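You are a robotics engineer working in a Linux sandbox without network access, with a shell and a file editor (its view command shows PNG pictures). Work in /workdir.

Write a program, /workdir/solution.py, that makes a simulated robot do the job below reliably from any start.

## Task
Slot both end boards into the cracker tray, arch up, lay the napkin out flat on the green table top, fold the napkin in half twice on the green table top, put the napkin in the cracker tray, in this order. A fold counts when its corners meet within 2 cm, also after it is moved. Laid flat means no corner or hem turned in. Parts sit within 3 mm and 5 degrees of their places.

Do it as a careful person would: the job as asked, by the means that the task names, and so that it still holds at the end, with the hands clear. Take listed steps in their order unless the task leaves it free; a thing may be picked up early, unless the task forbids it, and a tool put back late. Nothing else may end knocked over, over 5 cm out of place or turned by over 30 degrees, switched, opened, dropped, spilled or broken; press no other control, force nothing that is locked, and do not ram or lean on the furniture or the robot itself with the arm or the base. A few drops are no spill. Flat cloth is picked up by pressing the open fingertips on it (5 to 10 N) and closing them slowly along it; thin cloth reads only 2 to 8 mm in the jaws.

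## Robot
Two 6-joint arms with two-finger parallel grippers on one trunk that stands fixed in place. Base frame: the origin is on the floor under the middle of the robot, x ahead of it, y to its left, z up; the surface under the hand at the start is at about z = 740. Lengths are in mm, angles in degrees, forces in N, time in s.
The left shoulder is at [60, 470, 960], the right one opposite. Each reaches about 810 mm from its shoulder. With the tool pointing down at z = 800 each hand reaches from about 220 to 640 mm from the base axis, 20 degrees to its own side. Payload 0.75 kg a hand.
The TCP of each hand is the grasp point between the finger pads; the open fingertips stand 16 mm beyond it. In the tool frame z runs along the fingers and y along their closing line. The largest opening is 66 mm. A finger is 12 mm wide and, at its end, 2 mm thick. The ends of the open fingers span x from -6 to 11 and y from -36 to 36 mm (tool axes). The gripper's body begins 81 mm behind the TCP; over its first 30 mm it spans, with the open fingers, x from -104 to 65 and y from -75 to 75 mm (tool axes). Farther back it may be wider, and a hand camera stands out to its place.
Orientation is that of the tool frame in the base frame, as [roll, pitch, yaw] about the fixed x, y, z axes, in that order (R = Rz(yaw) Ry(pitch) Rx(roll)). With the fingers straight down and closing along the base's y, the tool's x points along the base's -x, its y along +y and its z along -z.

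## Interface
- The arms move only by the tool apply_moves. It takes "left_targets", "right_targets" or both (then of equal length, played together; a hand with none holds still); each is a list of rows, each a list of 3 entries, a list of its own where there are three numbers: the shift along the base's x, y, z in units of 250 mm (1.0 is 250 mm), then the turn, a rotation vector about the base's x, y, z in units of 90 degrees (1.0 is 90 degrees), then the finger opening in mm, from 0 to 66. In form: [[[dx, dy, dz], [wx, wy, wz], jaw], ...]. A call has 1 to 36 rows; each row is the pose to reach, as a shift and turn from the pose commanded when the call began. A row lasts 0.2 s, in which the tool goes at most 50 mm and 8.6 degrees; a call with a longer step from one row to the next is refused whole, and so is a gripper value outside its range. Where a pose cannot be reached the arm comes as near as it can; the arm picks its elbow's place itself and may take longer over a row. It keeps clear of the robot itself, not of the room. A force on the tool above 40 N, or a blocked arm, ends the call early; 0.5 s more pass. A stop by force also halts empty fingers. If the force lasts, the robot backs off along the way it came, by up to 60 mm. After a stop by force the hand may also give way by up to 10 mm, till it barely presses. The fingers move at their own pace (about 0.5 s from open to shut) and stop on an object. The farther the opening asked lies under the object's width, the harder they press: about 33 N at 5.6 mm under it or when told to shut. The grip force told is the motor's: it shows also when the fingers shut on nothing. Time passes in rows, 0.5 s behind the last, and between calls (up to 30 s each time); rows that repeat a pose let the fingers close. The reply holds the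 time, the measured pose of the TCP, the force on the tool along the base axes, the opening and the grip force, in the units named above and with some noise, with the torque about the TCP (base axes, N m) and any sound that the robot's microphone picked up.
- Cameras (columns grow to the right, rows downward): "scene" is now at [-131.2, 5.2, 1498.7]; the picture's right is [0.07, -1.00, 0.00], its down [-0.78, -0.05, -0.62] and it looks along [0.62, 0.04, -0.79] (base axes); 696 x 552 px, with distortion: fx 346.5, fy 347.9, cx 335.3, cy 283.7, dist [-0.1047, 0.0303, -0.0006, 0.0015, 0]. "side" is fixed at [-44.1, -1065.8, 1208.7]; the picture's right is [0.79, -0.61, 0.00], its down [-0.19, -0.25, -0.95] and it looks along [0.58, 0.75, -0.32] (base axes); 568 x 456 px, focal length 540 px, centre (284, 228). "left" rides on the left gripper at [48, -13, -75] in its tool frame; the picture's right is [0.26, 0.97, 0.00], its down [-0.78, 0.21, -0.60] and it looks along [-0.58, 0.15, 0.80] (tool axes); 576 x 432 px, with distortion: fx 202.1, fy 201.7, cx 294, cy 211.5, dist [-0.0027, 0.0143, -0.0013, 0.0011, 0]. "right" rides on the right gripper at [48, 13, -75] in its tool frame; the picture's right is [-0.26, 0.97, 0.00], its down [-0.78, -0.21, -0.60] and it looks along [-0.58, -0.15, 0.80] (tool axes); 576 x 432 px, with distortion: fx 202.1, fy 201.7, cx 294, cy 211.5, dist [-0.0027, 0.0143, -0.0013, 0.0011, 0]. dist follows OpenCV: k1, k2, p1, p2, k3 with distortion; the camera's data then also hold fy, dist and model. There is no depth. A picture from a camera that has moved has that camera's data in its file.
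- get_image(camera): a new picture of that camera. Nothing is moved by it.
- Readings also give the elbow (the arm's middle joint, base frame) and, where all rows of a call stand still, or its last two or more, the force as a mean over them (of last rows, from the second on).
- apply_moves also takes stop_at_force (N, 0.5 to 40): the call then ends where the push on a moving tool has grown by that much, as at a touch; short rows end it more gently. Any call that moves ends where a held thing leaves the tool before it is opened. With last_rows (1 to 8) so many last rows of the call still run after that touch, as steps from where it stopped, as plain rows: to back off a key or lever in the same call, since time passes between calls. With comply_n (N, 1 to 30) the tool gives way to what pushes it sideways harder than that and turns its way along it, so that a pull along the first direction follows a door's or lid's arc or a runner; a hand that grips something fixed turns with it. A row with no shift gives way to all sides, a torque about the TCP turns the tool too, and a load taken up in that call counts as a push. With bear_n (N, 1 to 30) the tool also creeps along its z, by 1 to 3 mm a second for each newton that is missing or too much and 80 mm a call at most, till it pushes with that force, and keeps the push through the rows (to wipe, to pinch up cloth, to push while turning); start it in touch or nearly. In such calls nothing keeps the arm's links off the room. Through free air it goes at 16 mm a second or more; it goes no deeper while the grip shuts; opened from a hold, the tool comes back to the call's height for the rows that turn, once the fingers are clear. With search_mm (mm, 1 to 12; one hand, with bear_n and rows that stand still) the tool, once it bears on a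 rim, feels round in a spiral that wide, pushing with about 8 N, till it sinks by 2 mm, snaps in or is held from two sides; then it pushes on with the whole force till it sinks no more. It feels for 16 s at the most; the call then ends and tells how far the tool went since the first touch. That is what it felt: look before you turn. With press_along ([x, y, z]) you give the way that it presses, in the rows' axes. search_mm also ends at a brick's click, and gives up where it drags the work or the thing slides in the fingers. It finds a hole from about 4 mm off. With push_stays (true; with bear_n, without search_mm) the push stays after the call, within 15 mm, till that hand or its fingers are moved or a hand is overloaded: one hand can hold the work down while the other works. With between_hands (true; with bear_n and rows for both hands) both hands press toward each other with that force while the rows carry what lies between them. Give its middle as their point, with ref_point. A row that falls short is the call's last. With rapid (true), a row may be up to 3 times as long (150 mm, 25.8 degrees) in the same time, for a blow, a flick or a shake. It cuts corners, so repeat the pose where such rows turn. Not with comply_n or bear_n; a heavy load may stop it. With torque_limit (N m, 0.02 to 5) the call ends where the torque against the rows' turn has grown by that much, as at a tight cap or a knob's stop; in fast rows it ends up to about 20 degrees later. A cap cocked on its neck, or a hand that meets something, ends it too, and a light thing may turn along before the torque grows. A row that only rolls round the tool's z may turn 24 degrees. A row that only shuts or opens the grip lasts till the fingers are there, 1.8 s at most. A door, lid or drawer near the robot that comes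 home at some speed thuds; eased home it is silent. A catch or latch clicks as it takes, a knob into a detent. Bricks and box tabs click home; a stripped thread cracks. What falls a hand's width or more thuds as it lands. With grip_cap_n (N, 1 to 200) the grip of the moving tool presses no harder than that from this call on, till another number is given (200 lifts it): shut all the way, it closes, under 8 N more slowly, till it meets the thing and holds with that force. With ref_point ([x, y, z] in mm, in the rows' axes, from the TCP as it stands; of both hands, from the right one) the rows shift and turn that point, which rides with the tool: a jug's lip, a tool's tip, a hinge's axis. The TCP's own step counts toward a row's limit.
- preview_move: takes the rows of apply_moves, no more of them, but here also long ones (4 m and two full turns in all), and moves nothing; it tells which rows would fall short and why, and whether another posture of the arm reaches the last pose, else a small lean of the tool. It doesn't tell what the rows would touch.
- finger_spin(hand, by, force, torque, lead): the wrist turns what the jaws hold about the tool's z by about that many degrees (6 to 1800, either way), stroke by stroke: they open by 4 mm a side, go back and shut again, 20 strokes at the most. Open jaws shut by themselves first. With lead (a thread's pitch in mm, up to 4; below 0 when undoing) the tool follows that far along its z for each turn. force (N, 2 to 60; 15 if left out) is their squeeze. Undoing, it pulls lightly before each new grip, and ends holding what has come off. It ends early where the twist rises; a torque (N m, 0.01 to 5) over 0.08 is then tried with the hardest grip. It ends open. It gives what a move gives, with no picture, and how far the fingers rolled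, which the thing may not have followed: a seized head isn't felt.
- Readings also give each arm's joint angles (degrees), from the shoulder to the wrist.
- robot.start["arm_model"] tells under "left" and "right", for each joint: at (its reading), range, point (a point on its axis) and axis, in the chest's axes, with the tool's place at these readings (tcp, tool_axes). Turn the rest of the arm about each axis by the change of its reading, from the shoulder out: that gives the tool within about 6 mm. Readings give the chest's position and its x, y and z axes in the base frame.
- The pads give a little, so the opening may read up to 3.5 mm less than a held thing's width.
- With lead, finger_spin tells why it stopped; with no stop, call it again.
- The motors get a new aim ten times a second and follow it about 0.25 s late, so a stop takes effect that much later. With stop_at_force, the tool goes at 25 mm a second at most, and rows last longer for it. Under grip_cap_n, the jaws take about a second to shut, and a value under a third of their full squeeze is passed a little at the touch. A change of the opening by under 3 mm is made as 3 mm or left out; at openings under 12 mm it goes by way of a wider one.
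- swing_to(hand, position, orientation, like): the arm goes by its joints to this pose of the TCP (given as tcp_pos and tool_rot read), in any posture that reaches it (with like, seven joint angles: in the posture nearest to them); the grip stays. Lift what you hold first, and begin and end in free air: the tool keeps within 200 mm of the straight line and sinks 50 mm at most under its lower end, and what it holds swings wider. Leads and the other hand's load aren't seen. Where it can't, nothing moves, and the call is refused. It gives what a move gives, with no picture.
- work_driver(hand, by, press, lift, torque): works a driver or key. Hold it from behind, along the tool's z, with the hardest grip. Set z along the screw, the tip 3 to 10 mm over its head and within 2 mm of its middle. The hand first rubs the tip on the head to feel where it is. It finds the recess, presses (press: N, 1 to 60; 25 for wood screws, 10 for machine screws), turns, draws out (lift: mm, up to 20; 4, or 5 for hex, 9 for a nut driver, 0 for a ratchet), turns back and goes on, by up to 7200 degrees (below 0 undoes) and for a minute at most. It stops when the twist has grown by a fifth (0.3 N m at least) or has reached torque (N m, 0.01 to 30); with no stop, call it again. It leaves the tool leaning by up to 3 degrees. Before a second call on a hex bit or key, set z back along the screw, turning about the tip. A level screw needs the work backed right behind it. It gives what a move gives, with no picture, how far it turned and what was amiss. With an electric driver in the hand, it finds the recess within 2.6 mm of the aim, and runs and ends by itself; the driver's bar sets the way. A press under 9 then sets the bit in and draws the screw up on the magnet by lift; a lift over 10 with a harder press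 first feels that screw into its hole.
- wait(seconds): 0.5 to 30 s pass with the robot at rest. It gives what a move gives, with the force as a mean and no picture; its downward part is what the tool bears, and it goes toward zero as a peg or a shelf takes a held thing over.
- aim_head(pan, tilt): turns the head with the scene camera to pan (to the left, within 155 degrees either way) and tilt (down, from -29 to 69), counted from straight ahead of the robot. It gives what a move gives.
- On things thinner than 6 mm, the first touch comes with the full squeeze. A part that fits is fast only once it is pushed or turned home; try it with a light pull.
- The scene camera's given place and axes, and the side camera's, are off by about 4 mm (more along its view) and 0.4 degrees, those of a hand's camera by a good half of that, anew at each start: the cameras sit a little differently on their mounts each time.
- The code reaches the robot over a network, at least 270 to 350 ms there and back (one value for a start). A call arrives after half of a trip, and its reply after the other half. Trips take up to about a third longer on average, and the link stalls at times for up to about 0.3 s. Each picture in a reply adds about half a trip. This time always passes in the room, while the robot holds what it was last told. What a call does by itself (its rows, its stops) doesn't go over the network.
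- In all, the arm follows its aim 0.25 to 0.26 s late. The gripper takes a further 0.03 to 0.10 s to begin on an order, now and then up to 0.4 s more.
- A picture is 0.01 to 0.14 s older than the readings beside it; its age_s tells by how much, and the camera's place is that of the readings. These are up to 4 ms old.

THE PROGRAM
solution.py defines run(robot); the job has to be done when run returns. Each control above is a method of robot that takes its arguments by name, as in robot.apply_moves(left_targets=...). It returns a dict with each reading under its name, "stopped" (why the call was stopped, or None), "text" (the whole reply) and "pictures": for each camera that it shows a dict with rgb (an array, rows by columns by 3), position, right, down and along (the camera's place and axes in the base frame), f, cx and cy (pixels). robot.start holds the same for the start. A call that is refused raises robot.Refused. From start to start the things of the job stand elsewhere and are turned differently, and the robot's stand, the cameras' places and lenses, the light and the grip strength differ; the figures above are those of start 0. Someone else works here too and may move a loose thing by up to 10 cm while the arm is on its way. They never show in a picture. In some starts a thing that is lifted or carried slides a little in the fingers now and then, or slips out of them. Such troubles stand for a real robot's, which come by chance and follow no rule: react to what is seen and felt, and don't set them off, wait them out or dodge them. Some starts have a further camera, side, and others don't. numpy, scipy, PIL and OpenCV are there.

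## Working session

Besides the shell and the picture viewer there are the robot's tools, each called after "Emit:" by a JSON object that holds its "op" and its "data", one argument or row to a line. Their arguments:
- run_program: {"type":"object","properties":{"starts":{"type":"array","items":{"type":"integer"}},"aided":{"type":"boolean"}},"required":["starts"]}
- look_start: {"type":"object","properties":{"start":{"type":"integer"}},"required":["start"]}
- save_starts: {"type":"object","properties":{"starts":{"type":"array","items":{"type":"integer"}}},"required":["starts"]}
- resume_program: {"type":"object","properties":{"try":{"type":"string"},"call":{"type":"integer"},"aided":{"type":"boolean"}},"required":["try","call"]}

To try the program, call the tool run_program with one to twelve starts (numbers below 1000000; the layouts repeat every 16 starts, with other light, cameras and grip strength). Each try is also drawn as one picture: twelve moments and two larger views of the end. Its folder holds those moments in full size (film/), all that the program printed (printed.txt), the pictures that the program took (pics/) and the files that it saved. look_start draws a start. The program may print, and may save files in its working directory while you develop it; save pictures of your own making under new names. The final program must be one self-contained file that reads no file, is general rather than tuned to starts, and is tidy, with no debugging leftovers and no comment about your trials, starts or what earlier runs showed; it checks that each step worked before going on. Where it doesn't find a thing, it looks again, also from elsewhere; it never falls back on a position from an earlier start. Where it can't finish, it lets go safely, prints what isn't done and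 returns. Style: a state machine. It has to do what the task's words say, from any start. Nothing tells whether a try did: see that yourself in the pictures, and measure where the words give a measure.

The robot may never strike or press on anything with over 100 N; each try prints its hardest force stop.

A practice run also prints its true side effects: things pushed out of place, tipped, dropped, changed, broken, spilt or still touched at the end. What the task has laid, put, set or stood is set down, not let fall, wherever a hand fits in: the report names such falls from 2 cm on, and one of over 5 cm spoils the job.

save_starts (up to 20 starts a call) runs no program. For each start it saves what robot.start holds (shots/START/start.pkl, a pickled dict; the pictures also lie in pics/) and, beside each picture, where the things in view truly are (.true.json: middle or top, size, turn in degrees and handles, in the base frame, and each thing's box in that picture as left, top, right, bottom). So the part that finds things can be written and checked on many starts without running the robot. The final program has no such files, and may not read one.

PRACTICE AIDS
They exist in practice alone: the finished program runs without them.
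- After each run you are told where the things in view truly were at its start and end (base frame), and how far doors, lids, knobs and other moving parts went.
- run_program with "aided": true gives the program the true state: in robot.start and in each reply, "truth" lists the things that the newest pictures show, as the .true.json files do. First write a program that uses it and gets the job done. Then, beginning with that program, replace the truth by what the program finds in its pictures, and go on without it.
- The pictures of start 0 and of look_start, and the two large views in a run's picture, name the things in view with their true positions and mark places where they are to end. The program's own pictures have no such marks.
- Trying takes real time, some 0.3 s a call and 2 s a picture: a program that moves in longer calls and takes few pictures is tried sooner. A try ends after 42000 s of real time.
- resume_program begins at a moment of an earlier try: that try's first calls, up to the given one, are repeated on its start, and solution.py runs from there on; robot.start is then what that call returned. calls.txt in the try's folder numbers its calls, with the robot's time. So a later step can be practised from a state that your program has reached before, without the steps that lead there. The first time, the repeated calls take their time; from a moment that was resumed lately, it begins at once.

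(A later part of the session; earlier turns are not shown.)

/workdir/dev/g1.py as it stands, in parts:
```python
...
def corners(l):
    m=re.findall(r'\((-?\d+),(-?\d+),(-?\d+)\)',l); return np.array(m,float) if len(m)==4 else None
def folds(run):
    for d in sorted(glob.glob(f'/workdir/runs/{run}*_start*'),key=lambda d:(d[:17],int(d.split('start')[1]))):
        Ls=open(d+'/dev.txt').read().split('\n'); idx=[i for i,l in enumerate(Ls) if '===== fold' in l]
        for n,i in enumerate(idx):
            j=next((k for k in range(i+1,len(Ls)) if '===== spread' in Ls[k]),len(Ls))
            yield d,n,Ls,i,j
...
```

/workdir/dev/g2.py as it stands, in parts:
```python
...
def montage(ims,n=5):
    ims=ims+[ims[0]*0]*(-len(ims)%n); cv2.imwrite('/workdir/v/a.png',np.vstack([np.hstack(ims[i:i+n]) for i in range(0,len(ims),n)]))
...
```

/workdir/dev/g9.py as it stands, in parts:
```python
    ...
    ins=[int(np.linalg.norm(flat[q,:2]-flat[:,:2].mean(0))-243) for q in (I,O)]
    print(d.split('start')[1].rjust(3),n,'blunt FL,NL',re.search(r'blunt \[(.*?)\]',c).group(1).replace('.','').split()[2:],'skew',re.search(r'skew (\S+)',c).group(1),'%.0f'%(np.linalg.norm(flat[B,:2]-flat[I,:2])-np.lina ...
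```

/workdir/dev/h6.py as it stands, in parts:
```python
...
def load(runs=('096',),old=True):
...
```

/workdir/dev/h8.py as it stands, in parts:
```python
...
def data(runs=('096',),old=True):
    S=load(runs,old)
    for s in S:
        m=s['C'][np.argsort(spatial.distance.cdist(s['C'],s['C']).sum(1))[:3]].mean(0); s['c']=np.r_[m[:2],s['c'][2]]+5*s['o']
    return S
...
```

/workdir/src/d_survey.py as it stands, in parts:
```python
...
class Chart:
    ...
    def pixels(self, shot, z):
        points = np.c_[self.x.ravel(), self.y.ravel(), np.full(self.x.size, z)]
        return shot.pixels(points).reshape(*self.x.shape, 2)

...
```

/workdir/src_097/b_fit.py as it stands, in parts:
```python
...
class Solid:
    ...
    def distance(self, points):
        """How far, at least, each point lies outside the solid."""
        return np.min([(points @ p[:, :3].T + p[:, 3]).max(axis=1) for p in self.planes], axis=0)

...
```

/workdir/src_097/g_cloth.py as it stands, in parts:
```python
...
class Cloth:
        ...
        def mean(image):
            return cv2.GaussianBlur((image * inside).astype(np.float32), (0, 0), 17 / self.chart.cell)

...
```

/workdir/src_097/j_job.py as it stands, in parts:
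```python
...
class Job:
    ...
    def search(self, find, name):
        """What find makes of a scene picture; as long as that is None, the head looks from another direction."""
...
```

View /workdir/runs/097_start132/film.png

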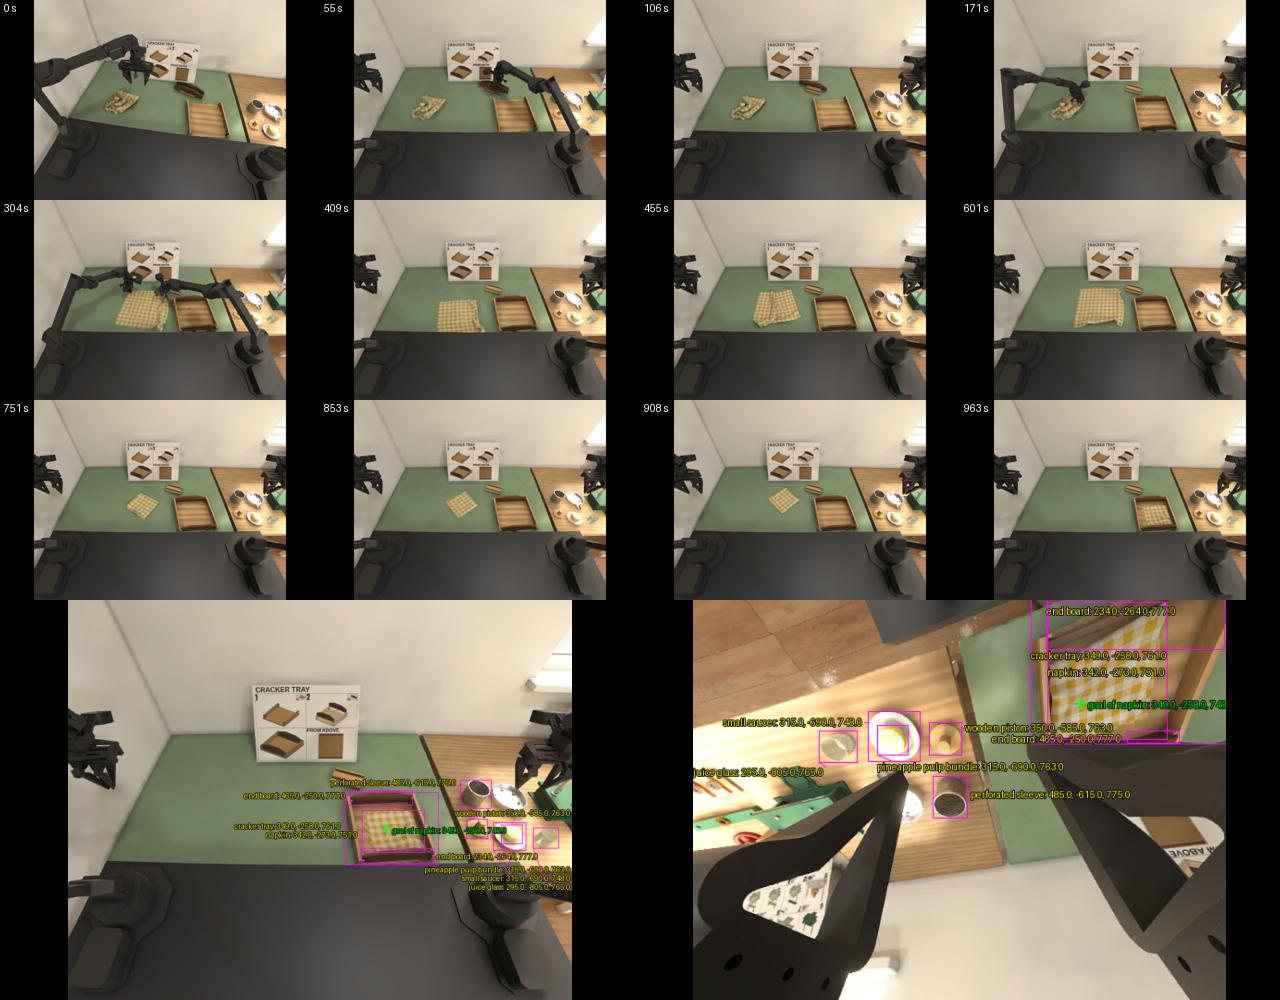

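```bash
cd /workdir && python3 - <<'E'
import cv2,numpy as np
d='runs/097_start133/pics/'
ims=[cv2.imread(d+n+'.png') for n in ('231_left','453_left','499_left','522_right')]
ims=[cv2.resize(i[20:330,110:480],None,fx=1.9,fy=1.9,interpolation=cv2.INTER_CUBIC) for i in ims]
cv2.imwrite('v/a.png',np.vstack([np.hstack(ims[:2]),np.hstack(ims[2:])]))
E
```

```text
(no output)
```

View /workdir/v/a.png

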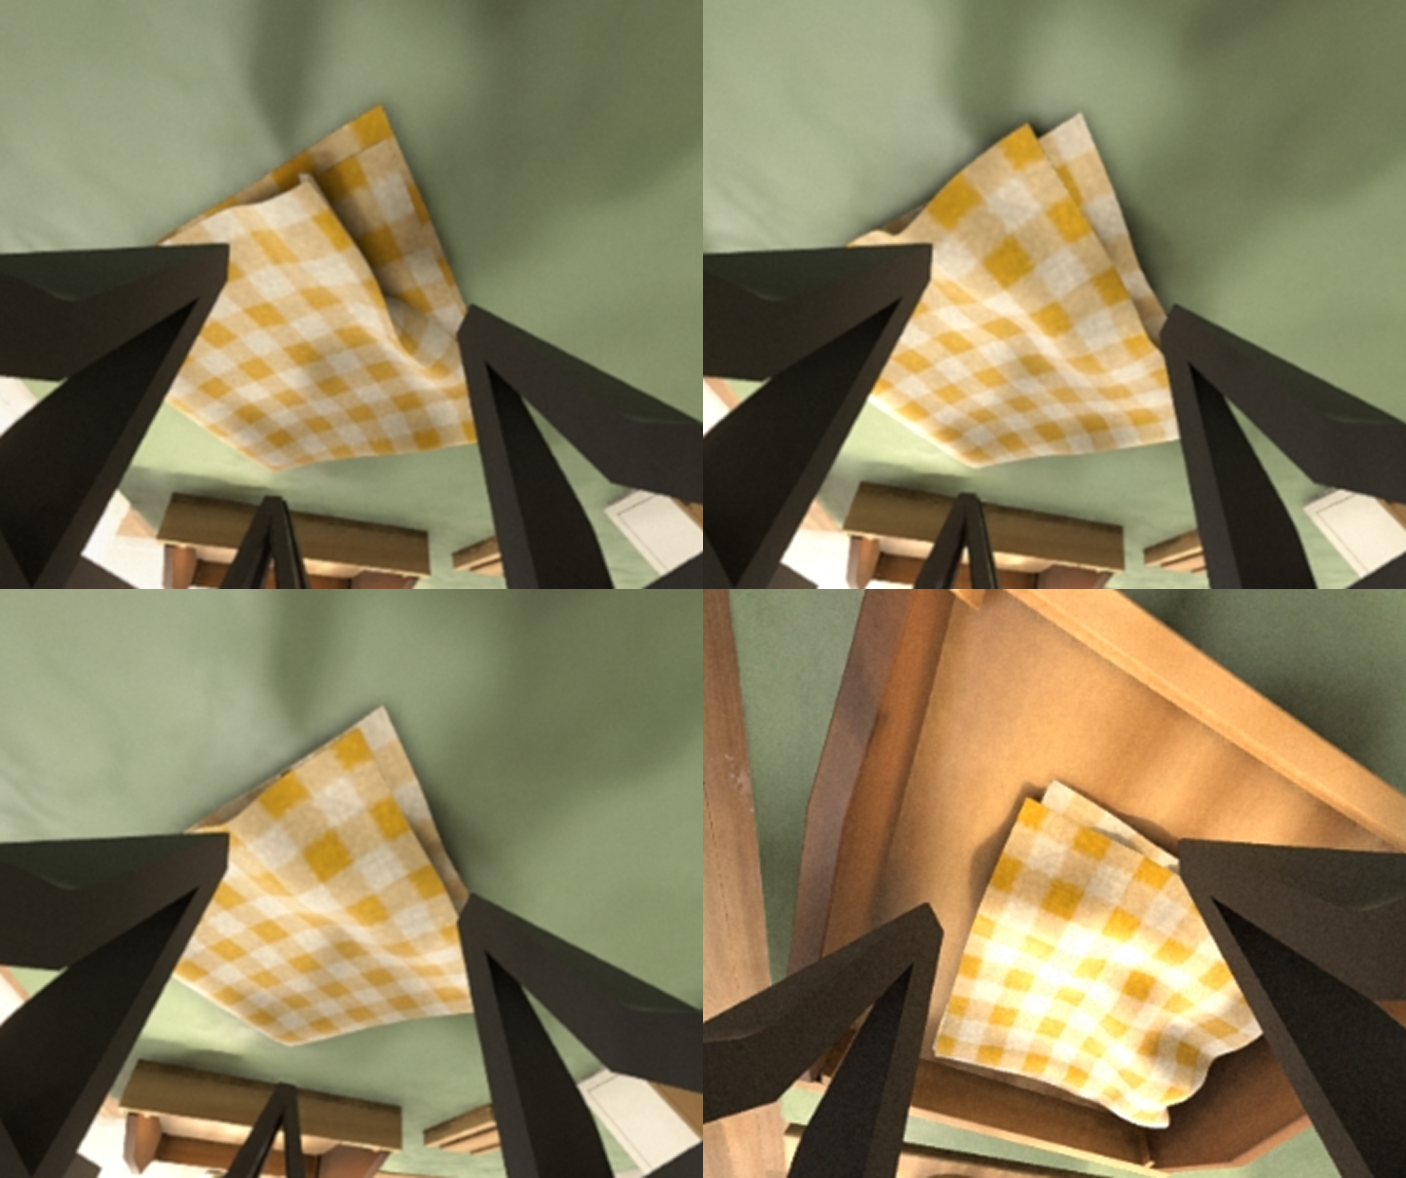

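```bash
cd /workdir; cd dev; cat g1.py g3.py h6.py; ls sights*; grep -n "def swing_path" -A42 ../src/h_plans.py; grep -n "SWING" ../src/*.py
```

```text
# per fold: stage table. usage g1.py 094
import re,sys,glob,numpy as np
from scipy import spatial
def corners(l):
    m=re.findall(r'\((-?\d+),(-?\d+),(-?\d+)\)',l); return np.array(m,float) if len(m)==4 else None
def folds(run):
    for d in sorted(glob.glob(f'/workdir/runs/{run}*_start*'),key=lambda d:(d[:17],int(d.split('start')[1]))):
        Ls=open(d+'/dev.txt').read().split('\n'); idx=[i for i,l in enumerate(Ls) if '===== fold' in l]
        for n,i in enumerate(idx):
            j=next((k for k in range(i+1,len(Ls)) if '===== spread' in Ls[k]),len(Ls))
            yield d,n,Ls,i,j
if __name__=='__main__':
  for d,n,Ls,i,j in folds(sys.argv[1]):
    seg=Ls[i:j]; rel=[l for l in seg if '] released' in l]
    if len(rel)<2: continue
    mx=lambda C:spatial.distance.pdist(C).max()
    flat=corners([l for l in Ls[:i] if 'VIEW' in l][-1]); A,B=corners(rel[0]),corners(rel[1])
    st=np.argsort(A[:,1]); S,M=st[:2],st[2:]   # static, moving
    # top layer after fold 1 = the near or far hem? far hem lands first (bottom)
    far=flat[:,0]>flat[:,0].mean(); sb,stp=(S if far[S[0]] else S[::-1]); mb,mt=(M if far[M[0]] else M[::-1])
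    f=lambda v:'(%3d,%3d,%2d)'%tuple(v)
    out='%s.%d c%s f1 S %s M %s | swing rel. to static bottom: T%s in%s out%s =%2.0f |'%(d.split('start')[1].rjust(3),n,seg[0].split()[0][1:].ljust(3),f(A[stp]-A[sb]),f(A[mt]-A[mb]),f(B[stp]-B[sb]),f(B[mt]-B[sb]),f(B[mb]-B[sb]),mx(B))
    for l in seg:
        C=corners(l)
        if C is None: continue
        if 'twisted' in l: out+=' a%.0f'%mx(C)
        if '] sight' in l: out+=' [%s]%.0f'%(re.search(r'spread (\d+)',l).group(1),mx(C))
        if '] released' in l and l not in rel[:2]: out+=' TRAY%.0f'%mx(C)
    print(out)
# offsets of layers in the napkin's own frame (lateral ccw, radial) at each stage, relative to the bottom layer
from g1 import *
import pickle,math
def table(run):
  for d,n,Ls,i,j in folds(run):
    seg=Ls[i:j]; rel=[l for l in seg if '] released' in l]
    if len(rel)<2: continue
    L=pickle.load(open(d+'/log.pkl','rb'))
    flat=corners([l for l in Ls[:i] if 'VIEW' in l][-1]); A=corners(rel[0]); st=np.argsort(A[:,1]); S,M=st[:2],st[2:]
    far=flat[:,0]>flat[:,0].mean(); T,B=(S if far[S[0]] else S[::-1]); I,O=(M if far[M[0]] else M[::-1])
    out='%s.%d o%+3.0f '%(d.split('start')[1].rjust(3),n,(A[B]-A[T]+A[O]-A[I])[1]/2); last=None; sight=0
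    for l in seg[seg.index(rel[1]):]:
        if not('VIEW' in l or '] sight' in l): continue
        k=int(l.split()[0][1:]); t=[t for t in L[k][2]['truth'] if t['name']=='napkin'][0]; C=np.array(t['own_corners']); r=(C[[B,T]].mean(0)-t['centre'])[:2]; r/=np.linalg.norm(r); w=np.array([-r[1],r[0]])
        a=math.degrees(math.atan2(r[1],r[0])); D=(C-C[B])[:,:2]
        s=' '.join('%3.0f,%-3.0f'%(D[q]@w,D[q]@r) for q in (T,I,O))
        if 'VIEW' in l and (last is None or abs((a-last+180)%360-180)>12 or 'stowed True' in l):
            out+='|%s %s'%('TRAY' if 'stowed True' in l else '' if last is None else '%+4.0f'%((a-last+180)%360-180),s)
        elif 'VIEW' in l: out+='|G %s'%s
        last=a
    print(out)
if __name__=='__main__': table(sys.argv[1])
from g2 import *
import g14
def cache(run):
    S=pickle.load(open(f'sights_{run}.pkl','rb'))
    for s in S:
        sh=shot_of(s); sh.smooth=None; sh.rgb=sh.rgb.astype(np.uint8); sh.frame=Frame(sh.frame.world); sh.hand=None; s['shot']=vars(sh); s['shot']['frame']=sh.frame.world
    pickle.dump(S,open(f'/tmp/sights{run}.pkl','wb'))
def load(runs=('096',),old=True):
    out=g14.load() if old else []
    for run in runs:
        if not os.path.exists(f'/tmp/sights{run}.pkl'): cache(run)
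        S=pickle.load(open(f'/tmp/sights{run}.pkl','rb'))
        for s in S:
            sh=Shot.__new__(Shot); vars(sh).update(s['shot']); sh.frame=Frame(sh.frame); s['shot']=sh
        out+=S
    return out
if __name__=='__main__':
    S=load(old=False); ims=[]
    for s in S:
        if s['name'] in ('120.0@304','120.0@341','126.0@311','126.0@331','129.0@407','121.0@280','127.1@531','130.0@433'):
            sh=s['shot']; o=s['o']; res=0.5
            ahead,aside=np.meshgrid(np.arange(30,-70,-res),np.arange(60,-60,-res),indexing='ij'); P=s['c']+ahead[...,None]*o+aside[...,None]*np.cross(UP,o); px=sh.pixels(P.reshape(-1,3)).reshape(*ahead.shape,2)
            red,yel=sh.sample(sh.red,px),sh.sample(sh.yellow,px); r=cv2.GaussianBlur((red-np.interp(yel,*GINGHAM_COLOURS)).astype(np.float32),(0,0),1.5)
            a=crop(s,sh,res=res,a=(-70,30)); b=cv2.applyColorMap(np.clip((r+0.05)/0.2*255,0,255).astype(np.uint8),cv2.COLORMAP_JET); c=cv2.applyColorMap(np.clip((yel+0.2)/1.2*255,0,255).astype(np.uint8),cv2.COLORMAP_JET)
            ims+= [a,b,c]
    montage(ims,6)
sights_094.pkl
sights_095.pkl
sights_096.pkl
335:def swing_path(table, arm, T, other_end, travel):
336-    """The path, or None, on which a hand swings its end of a crease round by way of the hems onto the other end.
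337-
338-    The half that goes along turns over on its diagonal. It is kept up toward the end, or it would drag the lying half.
339-    """
340-    centre = np.r_[((tip_of(T) + other_end) / 2 + CREASE_AHEAD * travel)[:2], TABLE_Z]
341-    home = (other_end - centre) * [1, 1, 0]
342-    sweep = wrap(bearing(home) - bearing(tip_of(T) - centre))
343-    lever = unit(travel + unit((other_end - tip_of(T)) * [1, 1, 0]))
344-    stations = []
345-    for to_go, raised in SWING:
346-        part, (cosine, sine, _) = 1 - to_go / 180, heading(raised)
347-        spoke = home * (1 - 0.02 * min(1, 4 * math.sin(math.pi * part))) + (home @ lever) * (lever * (cosine - 1) + UP * sine)
348-        turned = 180 * np.sign(sweep) * part + wrap(bearing(spoke) - bearing(home))
349-        stations.append({arm: (centre + rot_z(sweep * (part - 1)) @ spoke + UP * arm.floor, tool_yaw(T) + turned)})
350-    return table.carry({arm: T}, stations)
351-
352-
353-def tray_distance(tray, points):
354-    """How far points lie from the tray's outline."""
355-    return np.linalg.norm(np.maximum(np.abs(apply(inverse(tray), points)[..., :2]) - [125, 128], 0), axis=-1)
356-
357-
358-def plan_fold(table, arms, corners, tray):
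359-    """(grasp poses, lay, paths) that halve the napkin with the hems far, where the left hand can halve it again."""
360-    left, right = arms
361-    middles = (corners + np.roll(corners, -1, axis=0)) / 2
362-
363-    def handiness(lay):
364-        near_end = lay.end - lay.across * pair.span / 2
365-        centre = lay.end - lay.across * SIDE / 4 - lay.travel * (SIDE / 4 - CREASE_AHEAD)
366-        corner = np.array([max(centre[0], table.near + HALF_DIAGONAL + 10), centre[1] - HALF_DIAGONAL, TABLE_Z])
367-        gap = tray_distance(tray, corner) - 55
368-        return (max(gap / 70, -gap / 12) ** 2 + ((corner[0] - centre[0]) / 30) ** 2 + ((lay.line - 90) / 15) ** 2
369-                + (max(math.dist(near_end[:2], SHOULDER["left"][:2]) - 570, 0) / 14) ** 2
370-                + (max(math.dist(corner[:2], SHOULDER["right"][:2]) - 560, 0) / 40) ** 2
371-                + (wrap(lay.line - pair.line) / 50) ** 2 + strain(lay, pair.span, HALF_HANG))
372-
373-    def paths_of(lay):
374-        paths = lay_paths(table, pair, lay, lay.fold_course())
375-        return paths and swing_path(table, left, paths[left][-1], tip_of(paths[right][-1]), lay.travel) and paths
376-
377-    grasps = filter(None, (fold_grasp(table, arms, middles[[k, k + 2]]) for k in (0, 1)))
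../src/h_plans.py:11:SWING = ((90, 160), (90, 135), (90, 110), (85, 90), (70, 80), (55, 70), (40, 60), (28, 48), (18, 42), (8, 40), (6, 26),
../src/h_plans.py:13:SWING_LAG = 5.0
../src/h_plans.py:345:    for to_go, raised in SWING:
../src/j_job.py:400:        beyond = 2 * (grasp.middle - self.cloth.corners.mean(axis=0)) @ heading(grasp.line) + SWING_LAG
```

```bash
cd /workdir/dev; cat > k1.py <<'E'
# per fold: top z at each stage + inner offsets
from g1 import *
import pickle
rows=[]
for run in sys.argv[1:]:
  for d,n,Ls,i,j in folds(run):
    seg=Ls[i:j]; rel=[l for l in seg if '] released' in l]
    if len(rel)<2: continue
    L=pickle.load(open(d+'/log.pkl','rb'))
    flat=corners([l for l in Ls[:i] if 'VIEW' in l][-1]); A=corners(rel[0]); st=np.argsort(A[:,1]); S,M=st[:2],st[2:]
    far=flat[:,0]>flat[:,0].mean(); T,B=(S if far[S[0]] else S[::-1]); I,O=(M if far[M[0]] else M[::-1])
    tops=[]; first=None
    for l in seg[seg.index(rel[1]):]:
        if 'VIEW' not in l or 'stowed True' in l: continue
        k=int(l.split()[0][1:]); t=[t for t in L[k][2]['truth'] if t['name']=='napkin'][0]; C=np.array(t['own_corners'])
        if first is None: first=C; kk=k; lens=[x for x in seg[seg.index(l)+1:seg.index(l)+2]][0]
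        tops.append(t['top_z']-740); last=C
    D=first-first[B]
    rows.append((np.linalg.norm(first[I]-first[O]),'%s.%d@%d lay%-2d max %2.0f->%2.0f T%s I%s O%s tops %s'%(d.split('start')[1].rjust(3),n,kk,int(d.split('start')[1])%16,spatial.distance.pdist(first).max(),spatial.distance.pdist(last).max(),*['(%3d,%3d,%2d)'%tuple(D[q]) for q in (T,I,O)],' '.join('%d'%t for t in tops))))
for r in sorted(rows): print('%2.0f'%r[0],r[1])
E
python3 k1.py 094 095 096; sed -n 1,16p ../src/h_plans.py
```

```text
 7 122.1@329 lay10 max 21->15 T(  4, -1, 0) I(  9, 19, 1) O( 14, 14, 2) tops 24 19 21 20 20 20 14 14 14
 7 122.0@158 lay10 max 74->74 T(-21, -8, 0) I( 38, 37, 0) O( 42, 31, 0) tops 22
 9 131.0@162 lay3  max  9-> 8 T(  2, -4, 1) I( -3, -2, 2) O(  5,  1, 2) tops 18 20 19 19 19 31 18 18
 9 123.0@160 lay11 max 10->14 T(  3, -9, 1) I( -4, -9, 1) O(  5, -9, 1) tops 18 18 18 17 17 17 14 14
10 127.1@425 lay15 max 14-> 6 T(  1,  2, 0) I(  0,  9, 0) O( 10,  9, 2) tops 21 18 17 17 17 19 12 12
10 130.0@328 lay2  max 10->10 T(  1, -2, 3) I( -5, -3, 5) O(  4,  2, 6) tops 19 19 20 20 20 20 15 15
11 120.0@195 lay8  max 11-> 9 T(  4, -4, 1) I( -2,  1, 2) O(  8,  5, 1) tops 18 18 18 18 18 18 11 19 19
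11 121.0@181 lay9  max 11-> 9 T(  5, -2, 1) I( -3, -3, 2) O(  4,  5, 4) tops 19 19 19 20 20 20 12 12
12 102.0@190 lay6  max 26->10 T( -2,-12, 0) I(  5,  6, 1) O( 17,  5, 1) tops 34 29 26
13 109.0@155 lay13 max 18-> 7 T(  7,  3, 0) I( -5,-11,-1) O(  7, -7, 1) tops 22 22 20 22 22 16 16
13 128.0@187 lay0  max 13->10 T(  5,  0, 0) I( -2, -5, 1) O(  9,  2, 2) tops 20 19 19 19 19 20 11 11
14 103.1@449 lay7  max 14->16 T( -2, -2, 0) I( -5,  0, 1) O(  8,  2, 6) tops 19 19 19 20
15 120.1@470 lay8  max 19->13 T(  4, -5, 1) I( -4,  8, 2) O( 10, 13, 4) tops 27 31 19 19 19 18 12 12
15 126.0@202 lay14 max 18->15 T(  1, -9, 1) I( -3,  4, 1) O( 10,  5, 9) tops 19 19 20 20 20 20 20 19 19
16 124.0@158 lay12 max 16->12 T(  7,  1, 0) I(  2, -8, 0) O( 12,  4, 4) tops 23 20 19 19 19 18 17 17
16 115.0@156 lay3  max 38->18 T(  7,  1, 2) I( 15, 17, 0) O( 21, 32, 3) tops 23 19 19 24 22 22
17 101.1@444 lay5  max 21->16 T(  5, -6, 0) I( -1,  1, 6) O( 12,  6,16) tops 20 19 21
19 104.0@138 lay8  max 19-> 8 T(  3,  1, 1) I( -2, -4, 2) O(  6, 13, 2) tops 20 19 19 16
20 111.0@157 lay15 max 24->17 T(  5, -3, 1) I(  2,  2, 2) O(  8, 21, 2) tops 20 16 16 15 15
21 103.0@222 lay7  max 25->11 T(  2, -7, 0) I(  0,  3, 2) O( 19, 11, 2) tops 19 20 19 18
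21  96.0@141 lay0  max 21->25 T(  7, -4, 1) I( -4, -4, 2) O( 10, 11, 7) tops 19 19 19 19
22 108.0@185 lay12 max 22-> 8 T(  9, -5, 1) I(  1, -5, 2) O( 18,  9, 3) tops 21 21 21 20 10 10
23 104.1@471 lay8  max 24->15 T(  6,  1, 0) I( -4,  5, 1) O( 12, 18,11) tops 19 19 19 20
23 106.1@508 lay10 max 29->47 T(  7,  1, 0) I( 10,  4, 0) O( 12, 25, 9) tops 21 20 22 22
24 100.1@489 lay4  max 24->31 T( -1,  6,10) I( -7, -5,12) O(  0, 18,14) tops 23 20 20 20
25  98.0@174 lay2  max 25->25 T(  3,  3, 1) I( -6, -6, 0) O(  2, 17, 4) tops 21 23 24 25
25  99.0@152 lay3  max 39->11 T(  6, 12, 1) I(  2, 14, 2) O( 14, 36, 3) tops 32 32 30
25 112.0@135 lay0  max 25->17 T(  3,  3, 0) I( -2, -7, 2) O(  8, 16, 2) tops 21 22 21 21 21
25 116.0@136 lay4  max 29->14 T(  7,  4, 1) I(  5,  2, 2) O( 15, 25, 2) tops 22 24 23 18 18 16 16
26  96.1@270 lay0  max 26->19 T(  1,  2, 1) I( -6, -4, 1) O(  6, 19, 2) tops 24 19 19 23
28 117.0@137 lay5  max 28->18 T(  1,  3, 0) I( -4, -5, 2) O( 10, 19, 4) tops 20 21 20 20 20
29  99.1@365 lay3  max 29->11 T(  1,  1, 4) I( -6, -6, 4) O(  8, 19, 1) tops 19 21 21 20
29 101.0@147 lay5  max 29->20 T( 11,  7, 0) I(  1, -6, 2) O( 14, 20, 6) tops 29 26 25 21
30 110.0@149 lay14 max 30->18 T(  1,  6, 0) I( -8, -8, 0) O(  6, 18, 3) tops 20 23 22 21 21
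31 100.0@140 lay4  max 31->13 T(  2,  2, 1) I( -9,-11, 1) O(  7, 15, 3) tops 20 21 24 19
31 107.0@136 lay11 max 31->17 T(  1,  6, 1) I( -8,-10,-1) O(  8, 17, 1) tops 22 26 26 22
32 106.0@131 lay10 max 32->23 T(  4,  3, 1) I(  1, -1, 2) O( 13, 29, 2) tops 26 23 23 19
33 129.0@281 lay1  max 33->35 T(  2,  1, 0) I(-14,  0,11) O( 17,  2, 1) tops 31 24 25 25 25 22 22 22 22 22 22
33  98.1@427 lay2  max 33->42 T(  5,  2, 0) I( -4, -7, 2) O(  9, 23, 2) tops 27 26 26 26
33 105.0@134 lay9  max 33->18 T(  4,  7, 1) I( -7,-19, 0) O( 12,  8, 1) tops 26 22 22 24
34 118.0@146 lay6  max 34->18 T(  2,  2, 0) I( -3, -4, 1) O( 10, 27, 0) tops 22 20 20 20 20
36 119.0@193 lay7  max 36->31 T(  3,  0, 4) I(-12,-13, 5) O( -6, 20,18) tops 25 23 20 22 19 21
38 114.0@157 lay2  max 67->54 T(  4,  7, 3) I( -6, 67, 2) O( 11, 33, 7) tops 24 25 25 25 25
40 102.1@488 lay6  max 40->42 T(  3,  6, 0) I( -3, -8, 4) O( 11, 29, 2) tops 21 33
40 127.0@211 lay15 max 55->53 T( 14,-30, 0) I( 37, 20, 0) O(  7, -7, 1) tops 29 29
45 102.2@586 lay6  max 45->45 T(  1,  2, 0) I( -4, -4, 6) O( -9, 41, 4) tops 23 22 22
63 105.1@325 lay9  max 72->72 T(  4, -4, 1) I(-26, 61, 0) O( 10,  9, 0) tops 20 20 20 20
71 107.1@366 lay11 max 71->70 T(  1,  1, 1) I( -1, -3, 1) O(-24, 64, 3) tops 22 20 21 21


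# ---------------------------------------------------------------- plans for the napkin

CORNER_INSET, HEM_INSET, CREASE_AHEAD, BITE_DEPTH, PIN_INSET = 15.0, 13.0, 15.0, 23.0, 32.0
WHOLE_HANG, HALF_HANG, WHOLE_SPAN = 290.0, 155.0, 298.0
DRAW_GAP, HEM_DRAW, HEM_LEAD, OVERHANG = 36.0, 40.0, 35.0, 68.0
HALF_DIAGONAL, GATHER_DEPTH, LONGEST_TWIST = SIDE / 4 * math.sqrt(2), 7.0, 120.0

# The second fold: degrees that the swung half has yet to go, and degrees by which its held part is raised about its diagonal.
SWING = ((90, 160), (90, 135), (90, 110), (85, 90), (70, 80), (55, 70), (40, 60), (28, 48), (18, 42), (8, 40), (6, 26),
         (4, 16), (3, 10))
SWING_LAG = 5.0


class Lay:
```

```bash
cd /workdir/dev; cat > k2.py <<'E'
from h8 import *
S=data()
print(len(S))
first={}
for s in S:
    if s['state']!='tidy': first.setdefault(s['name'].split('@')[0],[]).append(s)
print(' '.join('%s:%s'%(k,','.join('%d'%s['true'] for s in v)) for k,v in first.items()))
ims=[]
for k in ('105.1','114.0','129.0','119.0','105.0','107.1','131.0','123.0','130.0','121.0','126.0','124.0'):
    if k in first:
        s=first[k][0]; im=cv2.resize(s['shot'].rgb[30:300,140:440,::-1].astype(np.uint8),None,fx=1.3,fy=1.3,interpolation=cv2.INTER_CUBIC)
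        for c in s['shot'].pixels(s['C']): cv2.circle(im,(int((c[0]-140)*1.3),int((c[1]-30)*1.3)),3,(255,0,255),-1)
        cv2.putText(im,'%s %d'%(s['name'],s['true']),(3,14),0,0.5,(255,255,255),1); ims.append(im)
montage(ims,4)
E
python3 k2.py; cat g14.py | head -30
```

```text
159
100.0:38,20,12 100.1:30 101.0:46,28,24,23,20 101.1:23,14 102.0:24,10 102.2:44 103.0:31,17,11 103.1:20,15 104.0:18,8 104.1:37,13 105.0:38,21,18 105.1:71 106.0:38,34,32,22 106.1:46 107.0:34,16,15,17 107.1:69 96.0:24 96.1:36,19 98.0:47,38,25 98.1:42 99.0:54,30,26,16,10 99.1:36,17,10 108.0:8 109.0:19,7 110.0:17 111.0:16 112.0:17 114.0:53 115.0:20,17 116.0:13 117.0:17 118.0:18 119.0:29,31 120.0:7,9 120.1:13,13 121.0:10,9 122.1:16,14 123.0:17,13 124.0:11,12 126.0:14,15 127.1:6,6 128.0:10,10 129.0:31,32 130.0:9,9 131.0:7,8
from g2 import *
from scipy import sparse
exec(open('top.py').read())
class Lite:
    pass
def cache():
    S=pickle.load(open('sights_094.pkl','rb'))+pickle.load(open('sights_095.pkl','rb'))
    for s in S:
        sh=shot_of(s); sh.smooth=None; sh.rgb=sh.rgb.astype(np.uint8); sh.frame=Frame(sh.frame.world); sh.hand=None; s['shot']=vars(sh); s['shot']['frame']=sh.frame.world
    pickle.dump(S,open('/tmp/sights.pkl','wb'))
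def load():
    if not os.path.exists('/tmp/sights.pkl'): cache()
    S=pickle.load(open('/tmp/sights.pkl','rb'))
    for s in S:
        sh=Shot.__new__(Shot); vars(sh).update(s['shot']); sh.frame=Frame(sh.frame); s['shot']=sh
    return S
if __name__=='__main__':
    S=load(); ims=[]; rows=[]
    for s in S:
        sh=s['shot']; d={}; tips=find_tips(sh,s['c'],s['o']); t=find_top_tip(sh,s['c'],s['o'],d)
        sp=99 if t is None or tips is None else spatial.distance.pdist(np.vstack([tips,t])).max(); s['sp']=sp; s['d']=d; s['t']=t
        rows.append((round(s['true']),s['seen'],round(sp),s['name']+s['state'][0]))
    print(' '.join('%d:%d/%d'%r[:3] for r in sorted(rows)))
    bad=[s for s in S if abs(s['sp']-s['true'])>8 and min(s['sp'],s['true'])<26]; print(len(bad))
    for s in bad[:20]:
        im=crop(s,s['shot'],res=0.4); o=s['o']; w=np.cross(UP,o); d=s['d']
        def px(P): q=P-s['c']; return (int((60-q@w)/.4),int((25-q@o)/.4))
        if d:
            for k,c in enumerate(d['cells']):
                P=s['c']+(c[0]-90)*(rot_z(45)@o)+(c[1]-90)*(rot_z(-45)@o); cv2.circle(im,px(P),2,(255,0,0) if k in d['top'] else (0,0,255),-1)
```

View /workdir/v/a.png

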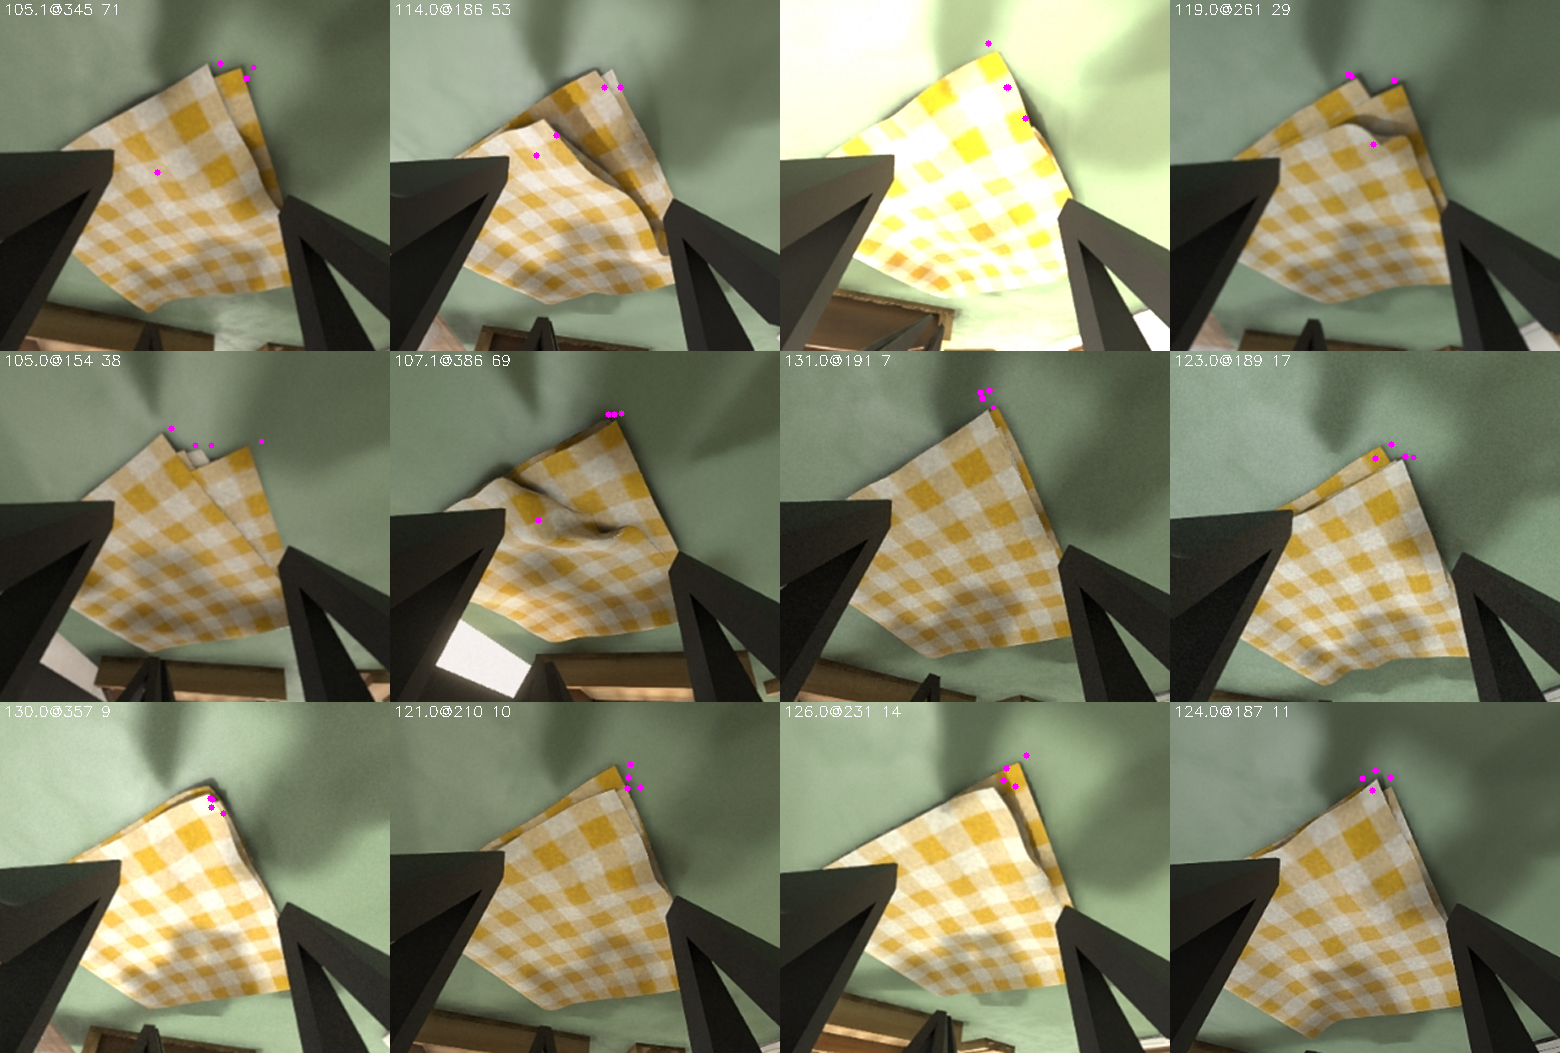

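```bash
cd /workdir/dev; cat > k3.py <<'E'
# per fold: corner heights in the flat state and after fold 1, own index of layers
from g1 import *
import pickle
rows=[]
for run in sys.argv[1:]:
  for d,n,Ls,i,j in folds(run):
    seg=Ls[i:j]; rel=[l for l in seg if '] released' in l]
    if len(rel)<2: continue
    iv=[k for k in range(i) if 'VIEW' in Ls[k]][-1]
    flat=corners(Ls[iv]); A=corners(rel[0]); E=corners(rel[1]); st=np.argsort(A[:,1]); S,M=st[:2],st[2:]
    far=flat[:,0]>flat[:,0].mean(); T,B=(S if far[S[0]] else S[::-1]); I,O=(M if far[M[0]] else M[::-1])
    bl=re.search(r'blunt \[(.*?)\]',Ls[iv+1]).group(1).replace('.','').split(); sk=re.search(r'skew (\S+)',Ls[iv+1]).group(1)
    def pos(q): # index ccw from near right
        l=flat[q,1]>flat[:,1].mean(); return (2 if l else 1) if far[q] else (3 if l else 0)
    D=E-E[B]; sm=sum('===== smooth' in l for l in Ls[:i])
    rows.append((spatial.distance.pdist(E).max(),'%s.%d own I%d O%d skew%3s sm%d flatz %s blunt %s f1z %s I-O %s | T%s I%s O%s'%(d.split('start')[1].rjust(3),n,I,O,sk,sm,' '.join('%2d'%flat[q,2] for q in(B,T,I,O)),' '.join('%2s'%bl[pos(q)] for q in(B,T,I,O)),' '.join('%2d'%A[q,2] for q in(B,T,I,O)),'(%3d,%3d)'%tuple((A[I]-A[O])[:2]),*['(%3d,%3d,%2d)'%tuple(D[q]) for q in (T,I,O)])))
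for r in sorted(rows): print('%2.0f'%r[0],r[1])
E
python3 k3.py 094 095 096
```

```text
 9 131.0 own I1 O2 skew -4 sm0 flatz  1  1  1  1 blunt  3  2  0  3 f1z  1  2  2  1 I-O (  2, -1) | T(  2, -4, 1) I( -3, -2, 2) O(  5,  1, 2)
10 123.0 own I1 O2 skew-11 sm0 flatz  1  1  1  1 blunt  3  4  3  5 f1z  1  2  1  1 I-O (  8, -8) | T(  3, -9, 1) I( -4, -9, 1) O(  5, -9, 1)
10 130.0 own I1 O2 skew -4 sm2 flatz  1  5  1  4 blunt  6  0  4  5 f1z  4  9  1  1 I-O (  3, -3) | T(  1, -2, 3) I( -5, -3, 5) O(  4,  2, 6)
11 120.0 own I1 O0 skew -4 sm0 flatz  2  2  6  1 blunt  3  1  1  2 f1z  1  2  8  1 I-O (  0, -4) | T(  4, -4, 1) I( -2,  1, 2) O(  8,  5, 1)
11 121.0 own I1 O2 skew -5 sm1 flatz  1  1  1  2 blunt  5  2  2  8 f1z  1  1  2  1 I-O (  3,  1) | T(  5, -2, 1) I( -3, -3, 2) O(  4,  5, 4)
13 128.0 own I1 O2 skew -8 sm0 flatz  4  1  3  1 blunt  4  5  2  4 f1z  1  3  4  1 I-O (  0, -2) | T(  5,  0, 0) I( -2, -5, 1) O(  9,  2, 2)
14 127.1 own I1 O0 skew  4 sm1 flatz  3  5  1  6 blunt  7  3  4  7 f1z  4  7  1  1 I-O (  3,  2) | T(  1,  2, 0) I(  0,  9, 0) O( 10,  9, 2)
14 103.1 own I1 O2 skew -9 sm2 flatz  1  5  8  1 blunt  3  5  0  5 f1z  1  2 11  3 I-O ( -1, -4) | T( -2, -2, 0) I( -5,  0, 1) O(  8,  2, 6)
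16 124.0 own I1 O2 skew -0 sm0 flatz  1  1  1  2 blunt  4  1  2  5 f1z  1  1  3  1 I-O (  7,  1) | T(  7,  1, 0) I(  2, -8, 0) O( 12,  4, 4)
18 109.0 own I3 O0 skew  2 sm0 flatz  1  1  1  1 blunt  6  4  1  2 f1z 12 10  1  1 I-O (  3, -1) | T(  7,  3, 0) I( -5,-11,-1) O(  7, -7, 1)
18 126.0 own I1 O2 skew-14 sm1 flatz  1  1 11  8 blunt  3  3  4  9 f1z  1  1 14  1 I-O ( -4,-14) | T(  1, -9, 1) I( -3,  4, 1) O( 10,  5, 9)
19 104.0 own I0 O1 skew 10 sm0 flatz  1  1  1  1 blunt  6  2  1  4 f1z  4  5  2  1 I-O (  6,  2) | T(  3,  1, 1) I( -2, -4, 2) O(  6, 13, 2)
19 120.1 own I3 O2 skew -3 sm1 flatz  5  1  4  5 blunt  9  1  1  6 f1z  1  1  6  1 I-O (  3,  0) | T(  4, -5, 1) I( -4,  8, 2) O( 10, 13, 4)
21 122.1 own I1 O0 skew  4 sm0 flatz  1  1  1  1 blunt  2  1  5  3 f1z  1  2  2  1 I-O (  6, -3) | T(  4, -1, 0) I(  9, 19, 1) O( 14, 14, 2)
21  96.0 own I1 O2 skew-13 sm0 flatz  1  1  1  8 blunt  2  2  3  9 f1z  1  1  1  1 I-O (  4, -1) | T(  7, -4, 1) I( -4, -4, 2) O( 10, 11, 7)
21 101.1 own I3 O2 skew-10 sm1 flatz 10  1  1 10 blunt  9  1  4  8 f1z  1  1  2  1 I-O (  2, -8) | T(  5, -6, 0) I( -1,  1, 6) O( 12,  6,16)
22 108.0 own I3 O0 skew -8 sm1 flatz  8  1  1  1 blunt 10  1  1  7 f1z  1  2  1  1 I-O (  4, -2) | T(  9, -5, 1) I(  1, -5, 2) O( 18,  9, 3)
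24 100.1 own I0 O1 skew  2 sm1 flatz  1 18  1 15 blunt  6 10  2  9 f1z  4 20  2  1 I-O (  2,  3) | T( -1,  6,10) I( -7, -5,12) O(  0, 18,14)
24 111.0 own I2 O3 skew  3 sm0 flatz  1  1  1  2 blunt  6  2  1  5 f1z  1  2  2  1 I-O (  4,  3) | T(  5, -3, 1) I(  2,  2, 2) O(  8, 21, 2)
24 104.1 own I1 O2 skew -1 sm1 flatz  1  1 18  1 blunt  5  2  5  8 f1z  1  1 19  3 I-O (-12, -8) | T(  6,  1, 0) I( -4,  5, 1) O( 12, 18,11)
25  98.0 own I2 O3 skew  8 sm1 flatz  1  1  4  4 blunt 11  2  1  4 f1z  1  2  2  1 I-O (  3,  7) | T(  3,  3, 1) I( -6, -6, 0) O(  2, 17, 4)
25 103.0 own I3 O0 skew-11 sm2 flatz  9  3  3  1 blunt  9  1  1  4 f1z  1  3  4  1 I-O (  2, -4) | T(  2, -7, 0) I(  0,  3, 2) O( 19, 11, 2)
25 112.0 own I0 O1 skew 10 sm0 flatz  1  1  1  1 blunt  6  1  1  1 f1z  1  1  2  1 I-O (  0,  7) | T(  3,  3, 0) I( -2, -7, 2) O(  8, 16, 2)
26 102.0 own I1 O2 skew-14 sm0 flatz  2  1  1  1 blunt  2  3  2  3 f1z  1  1  2  2 I-O (  5,-10) | T( -2,-12, 0) I(  5,  6, 1) O( 17,  5, 1)
26  96.1 own I2 O3 skew  3 sm0 flatz  1  1  3  1 blunt  5  2  1  2 f1z  1  1  2  1 I-O (  3,  3) | T(  1,  2, 1) I( -6, -4, 1) O(  6, 19, 2)
28 117.0 own I0 O1 skew 12 sm0 flatz  1  1  1  2 blunt  4  2  2  1 f1z  1  2  2  1 I-O (  2,  4) | T(  1,  3, 0) I( -4, -5, 2) O( 10, 19, 4)
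29  99.1 own I0 O3 skew 10 sm0 flatz  1 12  1  2 blunt  6  1  2  3 f1z  5 14  1  1 I-O (  5,  1) | T(  1,  1, 4) I( -6, -6, 4) O(  8, 19, 1)
29 106.1 own I0 O3 skew  3 sm1 flatz  8  1  4  7 blunt  9  1  1  7 f1z  1  1 10  1 I-O (  2,  4) | T(  7,  1, 0) I( 10,  4, 0) O( 12, 25, 9)
29 116.0 own I0 O1 skew 12 sm0 flatz  1  1  1  1 blunt  6  2  1  1 f1z  1  2  2  1 I-O (  3,  5) | T(  7,  4, 1) I(  5,  2, 2) O( 15, 25, 2)
29 101.0 own I0 O1 skew 11 sm0 flatz  1  3  1  2 blunt  7  2  1  3 f1z 16 18  1  1 I-O (  3,  7) | T( 11,  7, 0) I(  1, -6, 2) O( 14, 20, 6)
30 110.0 own I0 O1 skew 13 sm0 flatz  1  2  1  2 blunt  3  3  4  4 f1z  1  3  1  1 I-O (  1,  7) | T(  1,  6, 0) I( -8, -8, 0) O(  6, 18, 3)
31 100.0 own I0 O1 skew 15 sm0 flatz  1  1  1  1 blunt  7  2  1  2 f1z  1  2  1  1 I-O (  1,  5) | T(  2,  2, 1) I( -9,-11, 1) O(  7, 15, 3)
31 107.0 own I0 O1 skew 11 sm0 flatz  1  1  1  1 blunt  6  3  2  3 f1z  4  4  2  1 I-O (  2,  6) | T(  1,  6, 1) I( -8,-10,-1) O(  8, 17, 1)
32 106.0 own I0 O1 skew  7 sm0 flatz  1  1  1  1 blunt  4  2  1  4 f1z  1  2  1  1 I-O (  2,  3) | T(  4,  3, 1) I(  1, -1, 2) O( 13, 29, 2)
33 129.0 own I3 O0 skew -1 sm0 flatz  1  1  1  1 blunt  2  2  6  6 f1z  1  1  1  1 I-O ( -2,  4) | T(  2,  1, 0) I(-14,  0,11) O( 17,  2, 1)
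33  98.1 own I2 O3 skew  1 sm2 flatz  1  1  5  1 blunt  3  1  1  9 f1z  1  1  2  1 I-O (  2,  8) | T(  5,  2, 0) I( -4, -7, 2) O(  9, 23, 2)
33 105.0 own I0 O1 skew 10 sm0 flatz  1  1  1  1 blunt  5  1  2  2 f1z  1  2  1  1 I-O (-23, 11) | T(  4,  7, 1) I( -7,-19, 0) O( 12,  8, 1)
34 118.0 own I0 O1 skew 13 sm0 flatz  1  2  1  1 blunt  2  1  2  6 f1z  1  2  6  4 I-O (  6,  3) | T(  2,  2, 0) I( -3, -4, 1) O( 10, 27, 0)
36 119.0 own I0 O1 skew  5 sm1 flatz  1  4  1 10 blunt  7  4  2 13 f1z  1  5  1  0 I-O ( 20, 16) | T(  3,  0, 4) I(-12,-13, 5) O( -6, 20,18)
38 115.0 own I0 O1 skew 12 sm1 flatz  6  1  4  1 blunt 11  2  1  1 f1z  1  2  6  1 I-O (  0,  3) | T(  7,  1, 2) I( 15, 17, 0) O( 21, 32, 3)
39  99.0 own I0 O1 skew  9 sm0 flatz  1  1  1  1 blunt  5  2  3  2 f1z  1  2  1  1 I-O (-18, 11) | T(  6, 12, 1) I(  2, 14, 2) O( 14, 36, 3)
40 102.1 own I2 O1 skew 19 sm0 flatz  9  1  1  1 blunt  1  1  4  1 f1z  1  1  2  1 I-O (  4,  5) | T(  3,  6, 0) I( -3, -8, 4) O( 11, 29, 2)
45 102.2 own I2 O1 skew  1 sm0 flatz  8  1  2  1 blunt  1  5  2  2 f1z  1  1  8  7 I-O (  5,  0) | T(  1,  2, 0) I( -4, -4, 6) O( -9, 41, 4)
55 127.0 own I1 O2 skew-14 sm0 flatz  3  1  1  1 blunt  8  3  6  4 f1z  1  1  1  2 I-O ( 52,-26) | T( 14,-30, 0) I( 37, 20, 0) O(  7, -7, 1)
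67 114.0 own I0 O1 skew 10 sm0 flatz  1  1  2  1 blunt  5  4  1  1 f1z  1  3  2  1 I-O (  4,  6) | T(  4,  7, 3) I( -6, 67, 2) O( 11, 33, 7)
71 107.1 own I0 O3 skew 10 sm1 flatz  5  2  4  1 blunt  8  1  1  6 f1z  1  6 11  7 I-O (  3,  5) | T(  1,  1, 1) I( -1, -3, 1) O(-24, 64, 3)
72 105.1 own I3 O2 skew -9 sm0 flatz  1  1  1  7 blunt  3  3  5  7 f1z  3  4  1  1 I-O (  3, -6) | T(  4, -4, 1) I(-26, 61, 0) O( 10,  9, 0)
74 122.0 own I1 O2 skew -3 sm0 flatz  1  1  1  1 blunt  3  0  3  6 f1z  1  1  1  1 I-O (  5,-12) | T(-21, -8, 0) I( 38, 37, 0) O( 42, 31, 0)
```

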